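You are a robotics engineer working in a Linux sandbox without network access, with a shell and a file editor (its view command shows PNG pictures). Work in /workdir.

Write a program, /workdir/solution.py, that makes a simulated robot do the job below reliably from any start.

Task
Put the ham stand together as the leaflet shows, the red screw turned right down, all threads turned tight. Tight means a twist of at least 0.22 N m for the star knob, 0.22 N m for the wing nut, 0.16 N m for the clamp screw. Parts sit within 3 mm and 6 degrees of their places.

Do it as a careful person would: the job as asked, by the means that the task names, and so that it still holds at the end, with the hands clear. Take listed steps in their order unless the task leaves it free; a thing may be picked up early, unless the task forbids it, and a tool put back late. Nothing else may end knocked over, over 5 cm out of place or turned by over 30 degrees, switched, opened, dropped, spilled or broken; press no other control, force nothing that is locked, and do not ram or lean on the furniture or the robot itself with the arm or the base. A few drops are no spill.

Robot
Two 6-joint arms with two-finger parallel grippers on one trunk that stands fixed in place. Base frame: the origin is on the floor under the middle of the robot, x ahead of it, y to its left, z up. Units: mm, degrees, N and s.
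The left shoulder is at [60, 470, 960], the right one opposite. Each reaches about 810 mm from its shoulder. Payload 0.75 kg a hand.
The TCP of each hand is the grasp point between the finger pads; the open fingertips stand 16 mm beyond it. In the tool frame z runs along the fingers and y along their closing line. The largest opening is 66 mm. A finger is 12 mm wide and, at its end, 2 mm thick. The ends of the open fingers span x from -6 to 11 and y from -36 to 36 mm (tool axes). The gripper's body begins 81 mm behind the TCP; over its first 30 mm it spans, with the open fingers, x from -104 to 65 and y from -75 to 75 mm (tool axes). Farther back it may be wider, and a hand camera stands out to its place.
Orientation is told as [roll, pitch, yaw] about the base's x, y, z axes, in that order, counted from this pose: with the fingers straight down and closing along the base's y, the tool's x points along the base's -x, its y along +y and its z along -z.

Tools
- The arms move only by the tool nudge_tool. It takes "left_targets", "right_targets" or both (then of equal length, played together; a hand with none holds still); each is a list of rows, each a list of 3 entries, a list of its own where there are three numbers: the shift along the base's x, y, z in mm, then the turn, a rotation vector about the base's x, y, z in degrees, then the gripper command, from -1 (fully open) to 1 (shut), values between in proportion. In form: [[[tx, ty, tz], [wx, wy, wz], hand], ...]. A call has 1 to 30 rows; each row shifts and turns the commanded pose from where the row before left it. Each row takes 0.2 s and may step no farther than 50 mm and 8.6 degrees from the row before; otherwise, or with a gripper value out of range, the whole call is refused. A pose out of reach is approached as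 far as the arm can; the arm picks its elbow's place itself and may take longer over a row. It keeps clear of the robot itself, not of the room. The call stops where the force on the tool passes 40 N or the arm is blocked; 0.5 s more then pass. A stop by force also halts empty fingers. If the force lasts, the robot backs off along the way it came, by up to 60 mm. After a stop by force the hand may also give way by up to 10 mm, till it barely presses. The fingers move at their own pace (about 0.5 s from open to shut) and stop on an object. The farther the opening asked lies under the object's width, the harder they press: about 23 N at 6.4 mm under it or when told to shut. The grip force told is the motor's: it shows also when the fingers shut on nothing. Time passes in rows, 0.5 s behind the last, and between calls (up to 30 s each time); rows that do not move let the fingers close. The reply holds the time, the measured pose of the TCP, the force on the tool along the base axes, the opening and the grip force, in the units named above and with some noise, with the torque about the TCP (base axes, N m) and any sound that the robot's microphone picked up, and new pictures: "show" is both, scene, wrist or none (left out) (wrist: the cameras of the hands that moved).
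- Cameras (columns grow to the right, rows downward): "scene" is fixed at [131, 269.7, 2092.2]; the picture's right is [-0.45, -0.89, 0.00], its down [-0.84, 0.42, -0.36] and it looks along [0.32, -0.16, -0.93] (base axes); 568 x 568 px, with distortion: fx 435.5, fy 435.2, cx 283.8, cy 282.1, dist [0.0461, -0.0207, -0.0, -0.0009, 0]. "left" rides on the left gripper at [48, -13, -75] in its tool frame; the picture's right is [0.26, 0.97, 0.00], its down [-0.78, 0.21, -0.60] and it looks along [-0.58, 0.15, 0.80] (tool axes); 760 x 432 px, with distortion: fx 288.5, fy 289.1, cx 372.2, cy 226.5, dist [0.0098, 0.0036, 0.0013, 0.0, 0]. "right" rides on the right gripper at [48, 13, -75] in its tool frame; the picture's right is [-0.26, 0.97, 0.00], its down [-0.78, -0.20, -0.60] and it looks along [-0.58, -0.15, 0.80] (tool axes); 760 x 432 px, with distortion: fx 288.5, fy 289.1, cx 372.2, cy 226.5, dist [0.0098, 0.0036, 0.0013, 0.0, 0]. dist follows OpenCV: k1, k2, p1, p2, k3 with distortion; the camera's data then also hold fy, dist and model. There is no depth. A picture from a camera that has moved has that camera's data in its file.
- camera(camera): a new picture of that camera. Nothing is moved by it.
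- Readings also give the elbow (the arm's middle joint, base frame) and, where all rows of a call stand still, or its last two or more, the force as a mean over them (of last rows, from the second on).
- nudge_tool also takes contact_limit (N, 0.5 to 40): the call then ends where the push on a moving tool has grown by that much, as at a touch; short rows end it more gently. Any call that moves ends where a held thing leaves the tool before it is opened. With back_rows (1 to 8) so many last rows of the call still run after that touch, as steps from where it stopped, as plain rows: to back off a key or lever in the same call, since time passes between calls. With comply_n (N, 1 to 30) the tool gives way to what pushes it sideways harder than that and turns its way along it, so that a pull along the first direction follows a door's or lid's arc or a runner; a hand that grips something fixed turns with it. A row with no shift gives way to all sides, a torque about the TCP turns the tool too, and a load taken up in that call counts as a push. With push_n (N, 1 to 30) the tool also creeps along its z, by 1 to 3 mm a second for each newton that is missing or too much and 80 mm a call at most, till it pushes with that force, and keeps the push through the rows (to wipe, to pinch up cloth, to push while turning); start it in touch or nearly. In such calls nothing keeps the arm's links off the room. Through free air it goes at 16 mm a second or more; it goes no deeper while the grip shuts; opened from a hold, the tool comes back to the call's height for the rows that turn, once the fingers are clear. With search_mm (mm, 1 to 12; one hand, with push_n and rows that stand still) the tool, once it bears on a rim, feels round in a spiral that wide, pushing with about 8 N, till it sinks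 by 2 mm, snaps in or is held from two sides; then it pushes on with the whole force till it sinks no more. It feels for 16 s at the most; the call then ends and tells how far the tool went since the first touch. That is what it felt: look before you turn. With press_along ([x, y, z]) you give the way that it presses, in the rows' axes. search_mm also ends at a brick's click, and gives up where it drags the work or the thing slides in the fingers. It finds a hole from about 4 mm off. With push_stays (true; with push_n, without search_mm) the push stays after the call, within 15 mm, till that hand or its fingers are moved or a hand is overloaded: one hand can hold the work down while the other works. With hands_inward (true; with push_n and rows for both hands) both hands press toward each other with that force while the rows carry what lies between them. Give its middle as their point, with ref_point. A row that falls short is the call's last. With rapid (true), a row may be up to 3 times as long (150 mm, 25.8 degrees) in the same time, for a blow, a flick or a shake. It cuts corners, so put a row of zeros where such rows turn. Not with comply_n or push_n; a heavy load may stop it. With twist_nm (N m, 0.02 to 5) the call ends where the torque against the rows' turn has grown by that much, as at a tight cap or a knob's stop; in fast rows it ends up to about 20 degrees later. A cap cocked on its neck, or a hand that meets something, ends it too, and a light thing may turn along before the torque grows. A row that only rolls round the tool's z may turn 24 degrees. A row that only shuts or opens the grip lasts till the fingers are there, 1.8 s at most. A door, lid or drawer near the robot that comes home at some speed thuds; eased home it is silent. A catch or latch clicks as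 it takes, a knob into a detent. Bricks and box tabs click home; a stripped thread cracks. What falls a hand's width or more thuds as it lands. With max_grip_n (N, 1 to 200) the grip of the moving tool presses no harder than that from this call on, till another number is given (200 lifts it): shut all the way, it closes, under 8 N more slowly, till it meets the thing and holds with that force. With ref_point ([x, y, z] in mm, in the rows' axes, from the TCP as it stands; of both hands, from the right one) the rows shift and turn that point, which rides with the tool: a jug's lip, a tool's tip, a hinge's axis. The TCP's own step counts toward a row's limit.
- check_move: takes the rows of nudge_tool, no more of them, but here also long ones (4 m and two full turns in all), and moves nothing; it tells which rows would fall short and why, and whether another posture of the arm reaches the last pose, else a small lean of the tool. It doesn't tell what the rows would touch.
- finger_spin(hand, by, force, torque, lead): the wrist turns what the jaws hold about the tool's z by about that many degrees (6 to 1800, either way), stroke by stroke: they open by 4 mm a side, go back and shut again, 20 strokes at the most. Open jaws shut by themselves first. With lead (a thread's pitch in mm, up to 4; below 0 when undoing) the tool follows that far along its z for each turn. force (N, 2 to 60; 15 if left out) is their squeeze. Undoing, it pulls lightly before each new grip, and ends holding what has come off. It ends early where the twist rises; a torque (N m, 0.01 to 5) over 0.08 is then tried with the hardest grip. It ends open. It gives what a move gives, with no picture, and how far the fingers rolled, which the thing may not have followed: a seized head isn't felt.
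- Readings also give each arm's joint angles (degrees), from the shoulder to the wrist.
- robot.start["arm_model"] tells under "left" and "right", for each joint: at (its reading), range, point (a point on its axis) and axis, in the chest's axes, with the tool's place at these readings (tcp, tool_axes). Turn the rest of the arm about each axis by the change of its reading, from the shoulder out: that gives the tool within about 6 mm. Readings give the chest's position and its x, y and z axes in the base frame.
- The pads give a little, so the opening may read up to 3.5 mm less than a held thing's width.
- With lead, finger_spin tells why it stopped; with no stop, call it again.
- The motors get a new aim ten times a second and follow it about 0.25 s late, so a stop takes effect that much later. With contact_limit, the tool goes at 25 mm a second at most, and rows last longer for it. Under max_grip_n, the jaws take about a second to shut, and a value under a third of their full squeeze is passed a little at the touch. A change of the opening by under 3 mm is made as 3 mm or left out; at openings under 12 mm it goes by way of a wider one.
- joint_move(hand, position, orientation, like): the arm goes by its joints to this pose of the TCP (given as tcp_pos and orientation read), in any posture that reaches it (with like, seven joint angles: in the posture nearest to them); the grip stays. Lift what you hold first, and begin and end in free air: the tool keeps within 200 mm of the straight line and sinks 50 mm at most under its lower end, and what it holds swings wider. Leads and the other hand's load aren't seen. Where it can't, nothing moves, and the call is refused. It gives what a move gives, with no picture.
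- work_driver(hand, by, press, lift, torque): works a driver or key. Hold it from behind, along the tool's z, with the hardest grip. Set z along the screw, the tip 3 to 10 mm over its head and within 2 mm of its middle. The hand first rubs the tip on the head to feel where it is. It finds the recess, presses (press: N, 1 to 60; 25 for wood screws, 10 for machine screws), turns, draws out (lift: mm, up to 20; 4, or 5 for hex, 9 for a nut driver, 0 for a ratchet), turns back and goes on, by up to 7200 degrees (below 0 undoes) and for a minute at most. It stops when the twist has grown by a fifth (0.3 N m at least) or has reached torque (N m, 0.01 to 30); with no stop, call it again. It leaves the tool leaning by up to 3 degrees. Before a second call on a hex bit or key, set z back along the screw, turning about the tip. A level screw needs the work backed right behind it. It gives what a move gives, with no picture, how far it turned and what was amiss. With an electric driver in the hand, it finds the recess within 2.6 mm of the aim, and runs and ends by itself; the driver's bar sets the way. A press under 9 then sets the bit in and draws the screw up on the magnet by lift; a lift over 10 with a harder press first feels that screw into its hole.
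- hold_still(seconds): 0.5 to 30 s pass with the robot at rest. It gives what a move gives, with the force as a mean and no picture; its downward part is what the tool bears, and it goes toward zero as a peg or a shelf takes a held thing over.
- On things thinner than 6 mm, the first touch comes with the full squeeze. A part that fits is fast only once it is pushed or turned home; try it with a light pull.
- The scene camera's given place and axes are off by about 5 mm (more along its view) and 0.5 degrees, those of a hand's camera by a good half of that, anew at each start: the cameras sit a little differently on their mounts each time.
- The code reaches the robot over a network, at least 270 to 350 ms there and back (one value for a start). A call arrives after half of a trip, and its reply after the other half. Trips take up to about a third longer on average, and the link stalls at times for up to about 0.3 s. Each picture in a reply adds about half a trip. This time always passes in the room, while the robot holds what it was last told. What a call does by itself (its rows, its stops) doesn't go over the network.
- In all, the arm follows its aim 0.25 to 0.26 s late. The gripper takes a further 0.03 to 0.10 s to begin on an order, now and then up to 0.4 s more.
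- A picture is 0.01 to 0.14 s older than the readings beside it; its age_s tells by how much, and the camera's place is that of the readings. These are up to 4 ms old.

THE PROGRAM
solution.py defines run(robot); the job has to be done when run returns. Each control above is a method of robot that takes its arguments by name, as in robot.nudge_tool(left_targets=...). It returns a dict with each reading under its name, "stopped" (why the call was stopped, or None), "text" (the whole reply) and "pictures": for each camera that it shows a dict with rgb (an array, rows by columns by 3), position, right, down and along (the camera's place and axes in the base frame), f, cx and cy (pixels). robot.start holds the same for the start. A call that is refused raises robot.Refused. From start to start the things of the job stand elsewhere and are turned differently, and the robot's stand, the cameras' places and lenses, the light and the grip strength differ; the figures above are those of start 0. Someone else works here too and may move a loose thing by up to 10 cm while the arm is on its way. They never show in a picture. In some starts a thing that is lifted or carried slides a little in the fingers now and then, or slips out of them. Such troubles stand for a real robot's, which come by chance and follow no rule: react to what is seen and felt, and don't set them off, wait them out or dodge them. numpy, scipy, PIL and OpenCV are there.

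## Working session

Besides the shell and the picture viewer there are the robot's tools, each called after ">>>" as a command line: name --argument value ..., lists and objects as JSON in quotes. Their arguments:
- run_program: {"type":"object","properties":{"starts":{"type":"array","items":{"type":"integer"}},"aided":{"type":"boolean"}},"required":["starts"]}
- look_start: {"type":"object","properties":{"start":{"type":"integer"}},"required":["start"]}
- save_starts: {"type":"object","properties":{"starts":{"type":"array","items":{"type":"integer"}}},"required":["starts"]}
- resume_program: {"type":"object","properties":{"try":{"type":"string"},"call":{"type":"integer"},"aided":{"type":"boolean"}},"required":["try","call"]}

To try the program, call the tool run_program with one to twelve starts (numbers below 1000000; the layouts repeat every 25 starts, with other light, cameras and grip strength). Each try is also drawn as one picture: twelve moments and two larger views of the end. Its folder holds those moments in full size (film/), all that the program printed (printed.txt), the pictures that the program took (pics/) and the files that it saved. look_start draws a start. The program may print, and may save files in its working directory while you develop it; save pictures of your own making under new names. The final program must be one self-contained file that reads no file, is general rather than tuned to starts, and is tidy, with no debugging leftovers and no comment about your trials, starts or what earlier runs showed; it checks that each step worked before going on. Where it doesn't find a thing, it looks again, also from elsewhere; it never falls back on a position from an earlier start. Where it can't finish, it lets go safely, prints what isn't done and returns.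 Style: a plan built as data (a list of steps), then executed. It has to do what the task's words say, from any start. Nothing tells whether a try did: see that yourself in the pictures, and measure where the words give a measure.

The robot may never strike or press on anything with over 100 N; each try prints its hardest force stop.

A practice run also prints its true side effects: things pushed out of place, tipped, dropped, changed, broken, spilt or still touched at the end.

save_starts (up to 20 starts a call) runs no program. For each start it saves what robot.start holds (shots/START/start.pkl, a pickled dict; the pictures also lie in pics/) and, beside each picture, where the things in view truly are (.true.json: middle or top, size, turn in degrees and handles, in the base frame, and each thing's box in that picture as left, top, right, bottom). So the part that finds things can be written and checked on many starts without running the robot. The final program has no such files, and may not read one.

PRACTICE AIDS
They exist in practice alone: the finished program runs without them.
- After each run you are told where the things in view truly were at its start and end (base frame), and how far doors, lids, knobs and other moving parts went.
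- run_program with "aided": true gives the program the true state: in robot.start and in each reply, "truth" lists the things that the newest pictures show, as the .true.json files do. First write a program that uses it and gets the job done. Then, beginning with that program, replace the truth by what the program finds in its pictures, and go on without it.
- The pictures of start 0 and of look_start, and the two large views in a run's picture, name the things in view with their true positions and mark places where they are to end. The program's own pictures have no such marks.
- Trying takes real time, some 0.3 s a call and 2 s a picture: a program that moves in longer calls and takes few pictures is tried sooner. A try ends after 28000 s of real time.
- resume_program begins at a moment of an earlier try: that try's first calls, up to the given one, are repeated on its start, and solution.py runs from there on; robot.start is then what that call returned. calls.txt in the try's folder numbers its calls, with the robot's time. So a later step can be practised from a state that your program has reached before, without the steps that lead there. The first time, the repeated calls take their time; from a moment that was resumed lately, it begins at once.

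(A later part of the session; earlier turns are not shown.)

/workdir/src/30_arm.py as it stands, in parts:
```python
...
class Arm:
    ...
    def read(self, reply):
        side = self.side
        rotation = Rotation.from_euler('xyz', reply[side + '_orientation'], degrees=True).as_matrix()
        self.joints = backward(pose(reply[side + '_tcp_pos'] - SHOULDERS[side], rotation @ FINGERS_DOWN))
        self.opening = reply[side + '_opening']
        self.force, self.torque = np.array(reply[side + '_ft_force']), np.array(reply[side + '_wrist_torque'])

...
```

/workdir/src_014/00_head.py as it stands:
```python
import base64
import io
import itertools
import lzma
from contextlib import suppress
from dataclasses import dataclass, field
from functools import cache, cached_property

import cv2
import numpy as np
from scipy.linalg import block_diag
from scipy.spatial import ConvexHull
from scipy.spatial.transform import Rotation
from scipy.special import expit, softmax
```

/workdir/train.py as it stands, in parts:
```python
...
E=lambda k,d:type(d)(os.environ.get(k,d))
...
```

```bash
cd /workdir && ls && wc -l src/*.py && nproc && free -m
```

```text
align.py
ba.py
boards.json
build.py
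cal0.pkl
cal0.py
calall.log
calall.py
calls.py
cfg.py
cfg_usual.py
cj.py
cloud.npy
data
dev.py
dev_aid.py
dev_arm.py
dev_log.py
dev_run.py
diag1.py
diag2.py
dims.py
dis.pkl
e1.py
e2.py
e3.py
e_a.py
e_b.py
e_bias.py
e_fork.py
e_thr.py
e_thr2.py
ed.py
exp1.py
export.py
finger.py
fitkin.py
hand1.pkl
hand1.py
hand2.pkl
hand2.py
hand3.py
hand4.py
jd.py
jd2.py
jd3.py
keep.txt
la.log
lab1.py
lab2.py
lab3.py
lab_a.log
lab_b.log
label.py
lag.py
lay.pkl
lay.py
lb.log
lib0.py
meas.py
mk.sh
n_tmp.pkl
net1.pkl
net2.pkl
net2.pkl.ema
net2_0.pkl
net3.pkl
net3.pkl.ema
net3b.pkl
net4.pkl
net4.pkl.ema
net4a.ema
net4a.pkl
net5.pkl
net5.pkl.ema
net5a.ema
net5a.pkl
ortho.pkl
ortho.py
pics
relab.sh
runs
shots
slides.py
solution.py
src
src_014
start0
stiff.py
t.py
t1.py
t2.py
t3.py
ta.log
tab.py
tab2.py
tb.log
tbord.py
tc.log
td.log
tmin.py
tn1.py
tper.py
tplan.log
tplan.py
train.py
train1.log
train2.log
train3.log
train4.log
train5.log
tseg.py
tthr.py
tvis.py
v1.py
v2.py
v3.py
v4.py
v5.py
v6.py
view
vw.py
vw2.py
widen.py
    15 src/00_head.py
   168 src/10_geometry.py
   126 src/20_shapes.py
   250 src/30_arm.py
   137 src/35_room.py
    58 src/38_net.py
   218 src/40_camera.py
   181 src/55_fit.py
    60 src/60_routes.py
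   311 src/65_grasps.py
   216 src/70_bench.py
   560 src/80_job.py
    52 src/90_plan.py
    14 src/95_run.py
  1503 src/99_weights.py
  3869 total
2
               total        used        free      shared  buff/cache   available
Mem:            3984         421        3193          13         665        3563
Swap:              0           0           0
```

```bash
cd /workdir && cat train.py
```

```text
# usage: train.py OUT STEPS LR [INIT] ; data/*.jpg (RGB order) + *.png labels
import os,sys; os.environ['OPENBLAS_NUM_THREADS']='1'
import numpy as np,cv2,glob,pickle,time
from scipy.linalg.blas import sgemm
cv2.setNumThreads(1); F=np.float32
E=lambda k,d:type(d)(os.environ.get(k,d))
CH=eval(E('CH','(24,56,96,112,112)')); MIX=np.array([[.55,4,-2.5],[.55,-4,-2.5],[.55,0,5]],F)
EQ=E('EQ',4)
def expand(W,kind):
    """W: (k,k,in,out/EQ) -> matrix (k*k*in, out); kinds: first (plain input), mid, head (plain output)"""
    if kind=='bias': return np.tile(W,EQ)
    if kind=='hb': return W
    if kind=='head': return np.tile(W[0,0],(EQ,1))
    f=np.concatenate([np.rot90(W if kind=='first' else np.roll(W,r*W.shape[2]//EQ,2),r) for r in range(EQ)],3)
    if kind=='first': f=f.reshape(3,2,3,2,4,-1).transpose(0,2,1,3,4,5)
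    return f.reshape(-1,f.shape[-1])
def spec():
    S=[('first',6,4,CH[0],1)]
    blk=lambda c:[('mid',3,c,c,1),('mid',1,c,c,.3)]
    for a,b in zip(CH,CH[1:]): S+=[('mid',1,a,b,.7)]+blk(b)
    S+=blk(CH[-1])
    for l in range(len(CH)-2,-1,-1): S+=[('mid',1,CH[l+1],CH[l],.4)]+blk(CH[l])+([('head',1,CH[l],17,.1)] if l<3 else [])
    return S
SPEC=spec()
def init(rng):
    P=[]
    for kind,k,i,o,g in SPEC:
        sh=(k,k,i//EQ,o) if kind=='head' else (k,k,i,o//EQ); P+=[rng.normal(0,g*(2/i/k/k)**.5,sh).astype(F),np.zeros(sh[3],F)]
    P[-1][0]=3; P[-1][16]=-3
    return P
IDX=None
def full(P):
    global IDX
    if IDX is None:
        ar=lambda p:np.arange(p.size).reshape(p.shape); IDX=[(expand(ar(P[2*j]),s[0]),expand(ar(P[2*j+1]),'hb' if s[0]=='head' else 'bias')) for j,s in enumerate(SPEC)]
    return [np.vstack([P[2*j].ravel()[a],P[2*j+1][b]]) for j,(a,b) in enumerate(IDX)]
def gather(G,P):
    out=[]
    for j,(a,b) in enumerate(IDX): out+=[np.bincount(a.ravel(),G[j][:-1].ravel()).reshape(P[2*j].shape).astype(F),np.bincount(b,G[j][-1]).astype(F)]
    return out
def up(x): return cv2.resize(x,None,fx=2,fy=2,interpolation=cv2.INTER_LINEAR)
K4=np.array([.25,.75,.75,.25],F)
def upT(g): return np.ascontiguousarray(cv2.sepFilter2D(g,-1,K4,K4,anchor=(1,1),borderType=cv2.BORDER_REPLICATE)[::2,::2])
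def s2d(x): h,w,c=x.shape; return x.reshape(h//2,2,w//2,2*c).transpose(0,2,1,3).reshape(h//2,w//2,4*c)
def d2s(x): h,w,c=x.shape; return x.reshape(h,w,2,c//2).transpose(0,2,1,3).reshape(2*h,2*w,c//4)
def padded(x):
    h,w,c=x.shape; p=np.zeros((h+3,w+2,c),F); p[1:h+1,1:w+1]=x; return p.reshape(-1,c)
def corr(p,Ws,h,w,bias):
    n=h*(w+2); y=np.empty((n,Ws[0].shape[1]),F); y[:]=bias
    for a in range(0,n,1500):
        b=min(n,a+1500)
        for k in range(9): o=k//3*(w+2)+k%3; sgemm(1.,Ws[k].T,p[a+o:b+o].T,1.,y[a:b].T,overwrite_c=1)
    return y.reshape(h,w+2,-1)[:,:w]
def conv(x,W):
    h,w,c=x.shape; p=padded(x); Ws=W[:-1].reshape(9,c,-1); y=np.maximum(corr(p,Ws,h,w,W[-1]),0)
    def back(g,G,need=True):
        g=g*(y>0); q=padded(g); n=h*(w+2); gq=q[w+3:w+3+n]; Gs=G[:-1].reshape(9,c,-1)
        for a in range(0,n,1000):
            b=min(n,a+1000)
            for k in range(9): o=k//3*(w+2)+k%3; Gs[k]+=p[a+o:b+o].T@gq[a:b]
        G[-1]+=np.ones(n,F)@gq
        if need: return corr(q,np.ascontiguousarray(Ws[::-1].transpose(0,2,1)),h,w,0)
    return y,back
def lin(x,W,relu=False):
    h,w,c=x.shape; f=x.reshape(-1,c); y=f@W[:-1]+W[-1]
    if relu: np.maximum(y,0,out=y)
    def back(g,G):
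        g=g.reshape(h*w,-1)
        if relu: g=g*(y>0)
        G[:-1]+=f.T@g; G[-1]+=np.ones(len(g),F)@g; return (g@W[:-1].T).reshape(h,w,c)
    return y.reshape(h,w,-1),back
def nconv(x,W):
    c=x.shape[2]; r=1/np.sqrt(np.einsum('ijk,ijk->ij',x,x)[...,None]/F(c)+F(.1)); u=x*r; y,b=conv(u,W)
    def back(g,G): g=b(g,G); return (g-u*(np.einsum('ijk,ijk->ij',g,u)[...,None]/F(c)))*r
    return y,back
NORM=E('NORM',1)
def net(x,P):
    B=[]; it=iter(P); M=[]
    def do(f,x,*a): y,b=f(x,next(it),*a); B.append(b); return y
    block=lambda x:x+do(lin,do(nconv if NORM else conv,x))
    x=do(conv,s2d(x)); S=[]
    for _ in CH[1:]:
        S.append(x); m=np.maximum(np.maximum(x[::2,::2],x[1::2,::2]),np.maximum(x[::2,1::2],x[1::2,1::2])); M.append((x,m)); x=block(do(lin,m))
    x=block(x); y=None
    for l in range(len(S)-1,-1,-1):
        x=block(S[l]+up(do(lin,x)))
        if l<3: y=do(lin,x)+(0 if y is None else up(y))
    def back(gy,G):
        Z=list(zip(B,G))
        def un(g,*a): b,Gi=Z.pop(); return b(g,Gi,*a)
        K=[]; g=0
        for l in range(len(S)):
            if l<3: g=g+un(gy); gy=upT(gy)
            g=g+un(un(g)); K.append(g); g=un(upT(g))
        g=g+un(un(g))
        for _ in S:
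            g=un(g+un(un(g))); x,m=M.pop(); k=K.pop(); h,w,c=m.shape
            g=k+((x.reshape(h,2,w,2,c)==m[:,None,:,None])*g[:,None,:,None]).reshape(x.shape)
        un(g,False)
    return y,back
def prep(rgb,mask):
    x=cv2.log((rgb.astype(F)+12)/100)@MIX if E('LOG',1) else rgb.astype(F)/64-1.5
    return np.dstack([x*(mask==0)[...,None],mask.astype(F)])
class Data:
    def __init__(s,files,rng):
        s.rng=rng; s.new=[f.split('/')[-1][:3]>'012' for f in files]; s.I=[np.fromfile(f,np.uint8) for f in files]; s.L=[np.fromfile(f[:-3]+'png',np.uint8) for f in files]; s.spots=[[] for _ in range(17)]; s.sprites=[[] for _ in range(13)]
        for i,f in enumerate(files):
            L=cv2.imdecode(s.L[i],0); C=np.where(L<64,L&15,99); im=None; new=f.split('/')[-1][:3]>='015'
            for k in range(17):
                y,x=np.nonzero(C[::2,::2]==k if k<16 else (L[::2,::2]&(16+64+128))==16)
                if len(y)<6: continue
                for j in rng.integers(len(y),size=int(np.clip(len(y)**.5/(6 if k in(0,13,15) else 5),1,8 if k in(0,13,15) else 16))*(E('NUT',4) if new and k==9 and len(y)>200 else 1)): s.spots[k].append((i,int(2*x[j]),int(2*y[j])))
                if 0<k<13 and len(y)>150 and (rng.random()<E('SPR',.5) or new and k==9):
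                    n,cc,st,_=cv2.connectedComponentsWithStats((C==k).astype(np.uint8))
                    for c in range(1,n):
                        x0,y0,w,h,ar=st[c]
                        if ar<600 or x0<4 or y0<4 or x0+w>756 or y0+h>428: continue
                        win=np.s_[y0-3:y0+h+3,x0-3:x0+w+3]; m=(cc[win]==c).astype(np.uint8); ring=cv2.dilate(m,np.ones((3,3)))>m
                        if np.mean((C[win][ring]!=0)&(C[win][ring]<13)&(k!=9)|(C[win][ring]==99))>.12: continue
                        if im is None: im=cv2.imdecode(s.I[i],1)
                        s.sprites[k].append((im[win].copy(),L[win]*m))
        if E('VERB',0): print('spots',[len(a) for a in s.spots],'sprites',[len(a) for a in s.sprites],flush=True)
        p=np.ones(17); p[0]=5; p[9]=4.5; p[6]=1.6; p[3]=1.4; p[14]=2; p[15]=.5; p[16]=1.5; s.p=p/p.sum()
    def sample(s,N=E('N',160),plain=False):
        r=s.rng; k=r.choice(17,p=s.p); i,x,y=s.spots[k][r.integers(len(s.spots[k]))]; im=cv2.imdecode(s.I[i],1); L=cv2.imdecode(s.L[i],0)
        def aff(x,y,sc,to,an):
            M=cv2.getRotationMatrix2D((float(x),float(y)),an,sc); M[:,2]+=to-np.array([x,y])
            if r.random()<.5: M[0]*=-1; M[0,2]+=2*to[0]
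            return M
        sc=np.exp(r.normal(.02,.17)) if r.random()<.93 or s.new[i] else r.uniform(1.3,2.2); M=aff(x,y,sc,r.uniform(N/5,N*.8,2),r.uniform(0,360) if r.random()<.6 else r.normal(0,10))
        im=cv2.warpAffine(im,M,(N,N),flags=cv2.INTER_CUBIC,borderMode=cv2.BORDER_REPLICATE).astype(F); L=cv2.warpAffine(L,M,(N,N),flags=cv2.INTER_NEAREST,borderValue=128)
        g0=im[L<128].mean()/110 if (L<128).any() else 1
        for _ in range(0 if plain else r.choice([0,0,0,0,1,1,2])):
            k=r.integers(1,13) if r.random()<.75 else 9; a,b=s.sprites[k][r.integers(len(s.sprites[k]))]; sc=np.exp(r.uniform(-.3,.6)); sc=min(sc,200/max(b.shape)); M=aff(b.shape[1]/2,b.shape[0]/2,sc,r.uniform(20,N-20,2),r.uniform(0,360))
            a=cv2.warpAffine(a,M,(N,N),flags=cv2.INTER_CUBIC,borderMode=cv2.BORDER_REPLICATE).astype(F)*F(g0**.5*r.uniform(.75,1.2)); al=cv2.warpAffine((b>0).astype(F),M,(N,N))
            if sc>1.2: al=np.clip((cv2.GaussianBlur(al,(0,0),.45*sc)-.5)*sc*1.2+.5,0,1)
            b=k+16*(cv2.warpAffine(((b&16)>0).astype(F),M,(N,N))>.5); m=(al>.5)&(L<128); L[m]=b[m]; im+=(a-im)*cv2.GaussianBlur(al,(0,0),.6)[...,None]
        if r.random()<.12 and not plain:
            for _ in range(r.integers(1,3)): c=r.uniform(30,N-30,2); an=r.uniform(0,7); cv2.fillConvexPoly(L,np.array([c]+[c+400*np.array([np.cos(an+d),np.sin(an+d)]) for d in(0,r.uniform(.4,1.2))]).astype(np.int32),128)
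        gain=cv2.resize(np.exp(r.normal(0,.08,(3,3))).astype(F),(N,N),interpolation=cv2.INTER_CUBIC)[...,None]*np.exp(r.normal(0,.02,3)+r.normal(0,.15)).astype(F)
        im=cv2.pow(np.maximum(im,0)/128,float(np.exp(r.normal(0,.1))))*128*gain
        if r.random()<.3: im=cv2.GaussianBlur(im,(0,0),r.uniform(.4,1.1))
        if r.random()<.5: im+=r.standard_normal((N,N,1),F)*F(r.uniform(0,5))
        return np.clip(im,0,255),L
def lossgrad(y,L):
    h,w,_=y.shape; Q=s2d(L[...,None]).reshape(-1,4); y=y.reshape(-1,17); n=len(y); ok=(Q<64).all(1); C=Q&15; T=np.zeros((n,17),F); ar=np.arange(n)
    for j in range(4): T[ar,C[:,j]]+=.25
    T[:,16]=((Q&16)>0).mean(1); small=((C>0)&(C!=13)&(C!=15)).any(1); lab=(L&31)[::2,::2]*((L&15)!=15)[::2,::2]
    edge=cv2.morphologyEx(lab,cv2.MORPH_GRADIENT,np.ones((3,3),np.uint8)).ravel()>0
    wt=(ok*(1+1.5*small+2.5*edge)).astype(F)/n; z=np.ascontiguousarray(y[:,:16].T); z-=z.max(0); e=np.exp(z); S=e.sum(0); g=np.empty((n,17),F); g[:,:16]=(e/S).T
    g[:,16]=p=1/(1+np.exp(-np.clip(y[:,16],-30,30))); l=wt@(np.log(S)-np.einsum('ij,ji->i',T[:,:16],z)); l2=-wt@np.log(np.maximum(1-abs(p-T[:,16]),1e-6))
    g-=T; g*=wt[:,None]; g[:,16]*=1.5; return np.array([l,l2]),g.reshape(h,w,17)
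def ortho(M):
    X=M.T if M.shape[0]>M.shape[1] else M; X=X/(np.linalg.norm(X)+1e-9)
    for _ in range(5): A=X@X.T; X=3.4445*X+(-4.775*A+2.0315*A@A)@X
    return X.T if M.shape[0]>M.shape[1] else X
def quant(W,step):
    s=max(np.sqrt((W**2).mean())*step*(1 if W.size>3000 else .5 if W.size>1000 else .2 if W.ndim>1 else .1),abs(W).max()/127,1e-6); return (np.round(W/s)*s).astype(F),s
if __name__=='__main__':
    import multiprocessing as mp
    out,steps,lr0=sys.argv[1],int(sys.argv[2]),float(sys.argv[3]); rng=np.random.default_rng(int(time.time())); P=pickle.load(open(sys.argv[4],'rb')) if len(sys.argv)>4 else init(rng)
    files=sorted(glob.glob('/workdir/data/*.jpg')); hold=E('HOLD','start27,014_start3,014_start2').split(','); D=Data([f for f in files if not any(h in f for h in hold)],rng); QS=E('Q',0.); EV=E('EV',500); NB=E('NB',12)
    DV=Data([f for f in files if any(h in f for h in hold)] or files[::20],np.random.default_rng(0)); VAL=[DV.sample(256,True) for _ in range(150)]; VAL=[(a.astype(np.uint8),b) for a,b in VAL]; del DV
    def grads(Pq,n):
        U=full(Pq); G=[0*u for u in U]; L=0
        for j in range(n): im,lab=D.sample(E('N2',256) if j==0 else E('N',160)); y,back=net(prep(im,lab>=128),U); l,g=lossgrad(y,lab); back(g*F(1.8 if j==0 else 1),G); L+=l/NB
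        return gather(G,Pq),L
    def worker(c):
        D.rng=np.random.default_rng(os.getpid())
        while True: c.send(grads(c.recv(),NB//2))
    two=E('TWO',0)
    if two: c1,c2=mp.Pipe(); mp.Process(target=worker,args=(c2,),daemon=True).start()
    EMA=[p.copy() for p in P]; M=[0*p for p in P]; V=[0*p for p in P]; acc=np.zeros(2); t0=time.time(); gn=1; print('params',sum(p.size for p in P),flush=True)
    for t in range(1,steps+1):
        Pq=[quant(p,QS)[0] for p in P] if QS else P
        if two: c1.send(Pq); G,l=grads(Pq,NB//2); G2,l2=c1.recv(); G=[a+b for a,b in zip(G,G2)]; l=l+l2
        else: G,l=grads(Pq,NB)
        acc+=l; lr=lr0*min(1,t/100)*min(1,E('DECAY',1.4)*(1-t/steps)+.01); n=sum((g**2).sum() for g in G)**.5; gn=.98*gn+.02*min(n,3*gn) if t>1 else n; c=min(1,2*gn/n)
        for i,(p,g,m,v) in enumerate(zip(P,G,M,V)):
            g*=c; m*=.92; m+=.08*g; v*=.99; v+=.01*g*g; u=m/(np.sqrt(v/(1-.99**t))+1e-9)
            if p.ndim>1:
                if SPEC[i//2][0]!='head': z=(.92*m+.08*g).reshape(-1,p.shape[3]); u=(ortho(z)*(.25*max(z.shape)**.5)).reshape(p.shape)
                p*=1-lr*E('WD',.05)
            p-=F(lr)*u
        for e,p in zip(EMA,P): e+=(p-e)*F(max(.003,1/t))
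        if t%EV==0: pickle.dump(EMA,open(out+'.ema','wb')); U=full(Pq if QS else EMA); print(t,(acc/EV).round(4),np.mean([lossgrad(net(prep(a,b>=128),U)[0],b)[0] for a,b in VAL],0).round(4),int(time.time()-t0),flush=True); acc[:]=0; pickle.dump(P,open(out,'wb'))
    pickle.dump(P,open(out,'wb'))
```

```bash
cd /workdir && python - <<'E'
s=open('train.py').read()
s=s.replace("*(E('NUT',4) if new and k==9 and len(y)>200 else 1))","*(E('NUT',3) if new and k==9 and len(y)>200 else 3 if new and k==12 and len(y)>60 else 1))")
s=s.replace("or new and k==9):","or new and k in(9,12)):")
s=s.replace("p[0]=5; p[9]=4.5;","p[0]=5; p[9]=3.5; p[12]=3; p[10]=1.4;")
open('train.py','w').write(s)
E
grep -n "KIND" dev_log.py | head -3; ls data/*.jpg | wc -l; tail -3 train5.log
(TWO=1 NB=14 EV=2000 DECAY=1000 nice python train.py net6.pkl 400000 0.002 net5a.pkl > train6.log 2>&1 &) ; cat src/00_head.py src/10_geometry.py src/20_shapes.py
```

```text
19:KIND={'column foot ring':'ring','turned column':'column','spacer sleeve':'sleeve','steady pin':'pin','notched yoke':'yoke','clamp bar':'bar','cradle foot':'foot','ham cradle':'cradle','drip dish':'dish','star knob':'knob','wing nut':'nut','clamp screw':'screw'}
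5593
34000 [0.6572 0.0402] [0.2289 0.0139] 8809
36000 [0.6536 0.0406] [0.2392 0.0138] 9249
38000 [0.6471 0.0409] [0.226 0.014] 9714
import base64
import io
import itertools
import lzma
from contextlib import contextmanager, suppress
from dataclasses import dataclass, field
from functools import cache, cached_property

import cv2
import numpy as np
from scipy.linalg import block_diag
from scipy.spatial import ConvexHull
from scipy.spatial.transform import Rotation
from scipy.special import expit, softmax

# ---------------------------------------------------------------------------------------------
# Geometry. Poses are 4 x 4 matrices; lengths are mm. The world frame lies on the counter under
# the middle of the stand's board, x across the board away from the robot, y along it, z up.
# ---------------------------------------------------------------------------------------------
EX, EY, EZ = np.eye(3)
norm = np.linalg.norm


def unit(v):
    return v / np.maximum(norm(v, axis=-1, keepdims=True), 1e-12)


def turn(vector):
    """The rotation matrix of a rotation vector in degrees."""
    return cv2.Rodrigues(np.radians(np.asarray(vector, float)))[0]


def turn_vector(rotation):
    return np.degrees(Rotation.from_matrix(rotation[..., :3, :3]).as_rotvec())


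def pose(position=(0, 0, 0), rotation=np.eye(3)):
    matrix = np.eye(4)
    matrix[:3, :3], matrix[:3, 3] = rotation, position
    return matrix


def spun(axis, degrees):
    return pose(rotation=turn(np.asarray(axis, float) * degrees))


def inverse(matrix):
    return pose(-matrix[:3, :3].T @ matrix[:3, 3], matrix[:3, :3].T)


def apply(matrix, points):
    return np.asarray(points, float) @ matrix[:3, :3].T + matrix[:3, 3]


def shifted(matrix, offset):
    moved = matrix.copy()
    moved[..., :3, 3] += offset
    return moved


def backed(tool, distance):
    """A tool drawn back along its fingers."""
    return shifted(tool, -distance * tool[..., :3, 2])


def about(point, vector):
    """The motion that turns the world about a point by a rotation vector."""
    rotation = turn(vector)
    return pose(point - rotation @ point, rotation)


def blend(first, second, share):
    rotation = turn(share * turn_vector(second[:3, :3] @ first[:3, :3].T)) @ first[:3, :3]
    return pose(first[:3, 3] + share * (second[:3, 3] - first[:3, 3]), rotation)


def angle(a, b):
    return np.degrees(np.arccos(np.clip(np.sum(unit(a) * unit(b), axis=-1), -1, 1)))


def swing(a, b):
    """The shortest rotation vector that takes direction a to direction b."""
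    axis = np.cross(a, b)
    if norm(axis) < 1e-9:
        axis = np.cross(a, EX if abs(a[0]) < 0.9 else EY)
    return unit(axis) * angle(a, b)


def heading(direction):
    return np.degrees(np.arctan2(direction[1], direction[0]))


def wrap(degrees, period=360):
    return (degrees + period / 2) % period - period / 2


def box(xs, ys, zs):
    return np.array(list(itertools.product(xs, ys, zs)), float)


def lathe(profile, at=(0, 0), sides=28):
    """A convex body of revolution from (radius, height) pairs."""
    a = np.arange(sides) * 2 * np.pi / sides
    grow = 2 / (1 + np.cos(np.pi / sides))
    return np.concatenate([np.c_[at[0] + grow * r * np.cos(a), at[1] + grow * r * np.sin(a), np.full(sides, z)]
                           for r, z in profile])


def plate(outline, half):
    """A convex outline in the x-z plane, extruded to both sides along y."""
    return np.array([(x, y, z) for x, z in outline for y in (-half, half)], float)


def prism(outline, low, high):
    return np.array([(x, y, z) for x, y in outline for z in (low, high)], float)


def rounded(half_x, half_y, radius):
    a = np.radians(np.arange(0, 91, 22.5))
    return [(sx * (half_x - radius + radius * np.cos(t)), sy * (half_y - radius + radius * np.sin(t)))
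            for sx in (-1, 1) for sy in (-1, 1) for t in a]


def copies(piece, count):
    return [apply(spun(EZ, 360 * k / count), piece) for k in range(count)]


def star(tip, valley, low, high):
    """A six-lobed grip."""
    edge = [(0, tip), (6, tip - 0.12 * (tip - valley)), (14, tip - 0.5 * (tip - valley)), (30, valley)]
    lobe = [(r * np.cos(np.radians(a)), s * r * np.sin(np.radians(a))) for a, r in edge for s in (-1, 1)]
    return copies(prism(lobe + [(0, 0)], low, high), 6)


def bore(x, radius, z, up, y=0.0):
    """The mouth of a round hole: its rim and the way it faces."""
    return lathe([(radius, z)], (x, y)), up * EZ


def through(xs, radius, height):
    return [bore(x, radius, z, up) for x in xs for z, up in ((0, -1), (height, 1))]


def planes_of(piece):
    planes = ConvexHull(piece).equations
    return planes[np.unique(planes.round(5), axis=0, return_index=True)[1]]


def edges_of(piece, spacing):
    """Short stretches of a convex piece's edges: the middle, the stretch and the two faces' planes of each."""
    hull, rows = ConvexHull(piece), []
    for face, k in itertools.product(range(len(hull.simplices)), range(3)):
        other = hull.neighbors[face, k]
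        if other > face and hull.equations[face, :3] @ hull.equations[other, :3] < 0.99999:
            rows += [np.r_[row, hull.equations[face], hull.equations[other]]
                     for row in stretches(*piece[np.delete(hull.simplices[face], k)], spacing)]
    return np.array(rows)


def stretches(start, stop, spacing):
    count = int(norm(stop - start) / spacing) + 1
    return [np.r_[start + (stop - start) * (k + 0.5) / count, (stop - start) / count] for k in range(count)]


def skin(pieces, spacing):
    """Points that cover the surfaces of convex pieces, their corners among them."""
    points = [np.vstack(pieces)]
    for piece in pieces:
        for a, b, c in piece[ConvexHull(piece).simplices]:
            steps = int(2 * max(norm(b - a), norm(c - a), norm(c - b)) / spacing) + 1
            u, v = np.mgrid[:steps + 1, :steps + 1].reshape(2, -1) / steps
            points.append((a + np.outer(u, b - a) + np.outer(v, c - a))[u + v < 1.0001])
    points = np.vstack(points)
    return points[np.unique(np.floor(points / spacing), axis=0, return_index=True)[1]]


def carry(poses, points):
    """Points as each of many poses places them."""
    return np.swapaxes(poses[..., :3, :3] @ points.T + poses[..., :3, 3:], -1, -2)


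def cross_matrix(vectors):
    return -np.cross(vectors[..., None, :], np.eye(3))


# ---------------------------------------------------------------------------------------------
# The kit. A part's frame has its origin in the middle of its underside and z up as it is built in.
# ---------------------------------------------------------------------------------------------
@dataclass
class Shape:
    """A union of convex pieces."""
    pieces: list
    mouths: list = field(default_factory=list)
    symmetry: int = 1       # turns about z that leave it the same; 0 for a round thing
    flips: bool = False     # whether it is the same upside down
    hollow: tuple = (0, 0)  # half the size of a cavity that is open at the top

    def __post_init__(self):
        self.corners = np.vstack(self.pieces)
        self.planes = [planes_of(piece) for piece in self.pieces]
        self.low, self.high = self.corners.min(0), self.corners.max(0)
        self.middle = (self.low + self.high) / 2
        self.radius = norm(self.corners - self.middle, axis=1).max()

    @cached_property
    def bulk(self):
        """The middle of its volume."""
        return np.average([piece.mean(0) for piece in self.pieces], axis=0,
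                          weights=[ConvexHull(piece).volume for piece in self.pieces])

    @cached_property
    def skin(self):
        points = skin(self.pieces, 4.0)
        return points[(abs(points[:, :2]) >= self.hollow).any(1) | (points[:, 2] < 2)]

    @cached_property
    def edges(self):
        return np.vstack([edges_of(piece, 1.5 + self.radius / 40) for piece in self.pieces])

    @cached_property
    def rims(self):
        """Short stretches of the mouths' rims: the middle, the stretch, the way out of the hole and the way it faces."""
        rows = [np.r_[row, unit(row[:3] - rim.mean(0)), facing] for rim, facing in self.mouths
                for a, b in zip(rim, np.roll(rim, -1, 0)) for row in stretches(a, b, 2.5)]
        return np.reshape(rows, (-1, 12))

    def hit(self, origin, rays):
        """How far along each ray from one point the shape is met."""
        nearest = np.full(len(rays), np.inf)
        for planes in self.planes:
            slope = rays @ planes[:, :3].T
            reach = -(planes[:, :3] @ origin + planes[:, 3]) / np.where(abs(slope) < 1e-9, 1e-9, slope)
            enter, leave = np.where(slope < -1e-9, reach, 0).max(1), np.where(slope >= -1e-9, reach, np.inf).min(1)
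            nearest = np.where(enter < leave, np.minimum(nearest, enter), nearest)
        return nearest

    def distance(self, points):
        """How far points lie outside the shape (below zero: inside), at least."""
        return np.min([(points @ p[:, :3].T + p[:, 3]).max(-1) for p in self.planes], axis=0)


def square_mouth(half_x, half_y, z, y=0.0):
    return np.array([(1, 1, 0), (-1, 1, 0), (-1, -1, 0), (1, -1, 0)]) * (half_x, half_y, 0) + (0.0, y, z), EZ


WING = [(6, 1), (11.4, 1.7), (18.3, 8.5), (20, 15), (18, 19), (13, 19.6), (7.2, 10)]
PARTS = {
    'ring': Shape([lathe([(19, 0), (19, 10)])], through([0], 4.6, 10), 0, True),
    'column': Shape([lathe([(15, 0), (15, 12), (12, 14.5)]),
                     lathe([(12, 14.5), (13.6, 22), (15, 30), (14.4, 40), (12.9, 52), (12.5, 65)]),
                     lathe([(12.5, 65), (15, 68), (15, 80)])], through([0], 4.6, 80), 0),
    'sleeve': Shape([lathe([(9, 0), (9, 30)])], through([0], 4.6, 30), 0, True),
    'yoke': Shape(copies(plate([(64, 0), (64, 28), (32, 28), (9, 11), (9, 0)], 13), 2)
                  + [box((-9, 9), (-13, 13), (0, 11))], through([-48, 48], 4.8, 28), 2),
    'bar': Shape([box((-64, 64), (-13, 13), (0, 12))],
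                 through([-48, 48], 4.8, 12) + through([0], 4.3, 12), 2, True),
    'knob': Shape([lathe([(9, 0), (9, 16.3)])] + star(17, 13.2, 16.3, 27), [bore(0, 4.3, 0, -1)], 6),
    'screw': Shape([lathe([(3.1, 0), (3.9, 0.8), (3.9, 24.5)]), lathe([(8, 24.5), (8, 32.8)])]
                   + star(15, 11.2, 32.8, 43.1), [], 6),
    'foot': Shape([box((-60, 60), (-22, 22), (0, 8)), box((-12, 12), (-12, 12), (8, 28))],
                  through([-44, 44], 4.8, 8) + [square_mouth(6.5, 6.5, 28)], 2),
    'nut': Shape([lathe([(8, 0), (8, 10)])] + copies(plate(WING, 1.4), 2), through([0], 4.2, 10), 2),
    'cradle': Shape([box((-6, 6), (-6, 6), (0, 30))]
                    + copies(plate([(0, 29), (8, 29), (50, 51.5), (48.3, 55.5), (0, 33)], 19), 2), [], 2),
    'dish': Shape([np.vstack([prism(rounded(55, 28, 7), 4, 18), prism(rounded(52, 25, 6), 0, 0)])], [], 2, hollow=(52.5, 25.5)),
    'pin': Shape([lathe([(5, 0), (6, 1), (6, 59), (5, 60)])], [], 0, True),
}

# The ways a part may be found lying, as the direction in its frame that points up.
UP, DOWN, SIDE = (0, 0, 1), (0, 0, -1), (0, 1, 0)
LIES = {'ring': [UP, SIDE], 'column': [UP, DOWN, SIDE], 'sleeve': [UP, SIDE], 'yoke': [UP, DOWN, SIDE],
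        'bar': [UP, SIDE], 'knob': [UP, DOWN, SIDE], 'screw': [UP, DOWN, SIDE, (1, 1, 0)], 'foot': [UP, DOWN, SIDE, (1, 0, -4)],
        'nut': [UP, DOWN, SIDE, (1, 1.7, 0), (-1, 1.7, 0)], 'cradle': [UP, DOWN, SIDE, (-1.1, 0, 1)],
        'dish': [UP], 'pin': [UP, SIDE]}


def attitudes(kind, ups, step):
    """The distinct rotations, so many degrees apart, in which one of these directions of a part points up."""
    found, symmetry = [], PARTS[kind].symmetry
    for up in unit(np.array(ups, float)):
        period = 360 if abs(up[2]) < 1 else 360 / symmetry if symmetry else step
        found += [turn(yaw * EZ) @ turn(swing(up, EZ)) for yaw in np.arange(0, period, step)]
    return found


MAT_TOP, DECK = 8.0, 33.0
ROD_Y, ROD_X, ROD_TOP = 155.0, 48.0, 205.5
STUD_Y, STUD_X, STUD_TOP = -145.0, 44.0, 53.0
PIN_Y, PIN_X = -62.0, 55.0
RECESS_Y = 34.8
BOARD = Shape([box((-75, 75), (-200, 200), (MAT_TOP, DECK))],
              [bore(x, 6.6, DECK, 1, PIN_Y) for x in (-PIN_X, PIN_X)] + [square_mouth(29, 56, DECK, RECESS_Y)])
RODS, STUDS = ([lathe([(4, DECK), (4, top - 0.8), (3.2, top)], (side * x, y), 20) for side in (-1, 1)]
               for x, y, top in ((ROD_X, ROD_Y, ROD_TOP), (STUD_X, STUD_Y, STUD_TOP)))
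POSTS = Shape(RODS + STUDS)
LEAFLET = Shape([plate([(-96.5, 0), (-95.5, 0), (53, 260), (52, 260)], 210)])     # its printed face
LEAFLET_STAND = plate([(-98, 0), (98, 0), (52, 266)], 212)

# One finger of a shut gripper, and the rest of the hand, in the tool's frame.
FINGER = [np.vstack([box((-2, 8.5), (0, 2), (16,)), box((-24, 21), (5, 27), (-45,))]),
          np.vstack([plate([(15 + 14 * np.cos(a), -53 + 14 * np.sin(a)) for a in np.radians(range(-30, 111, 20))], 10)
                     + (0, 15.5, 0), box((-35, 17), (6, 25), (-74,)), box((-30,), (5, 27), (-45,))])]
HAND_BODY = [box((-30, 22), (-75, 75), (-108, -76)), box((22, 65), (-24, 24), (-108, -73)),
             box((-125, -57), (-21, 21), (-145, -90)), box((-57, 12), (-21, 21), (-140, -108)),
             lathe([(36, -137), (36, -215)], sides=12)]


def fingers(opening):
    return [(piece + (0, opening / 2, 0)) * (1, side, 1) for side in (-1, 1) for piece in FINGER]
```

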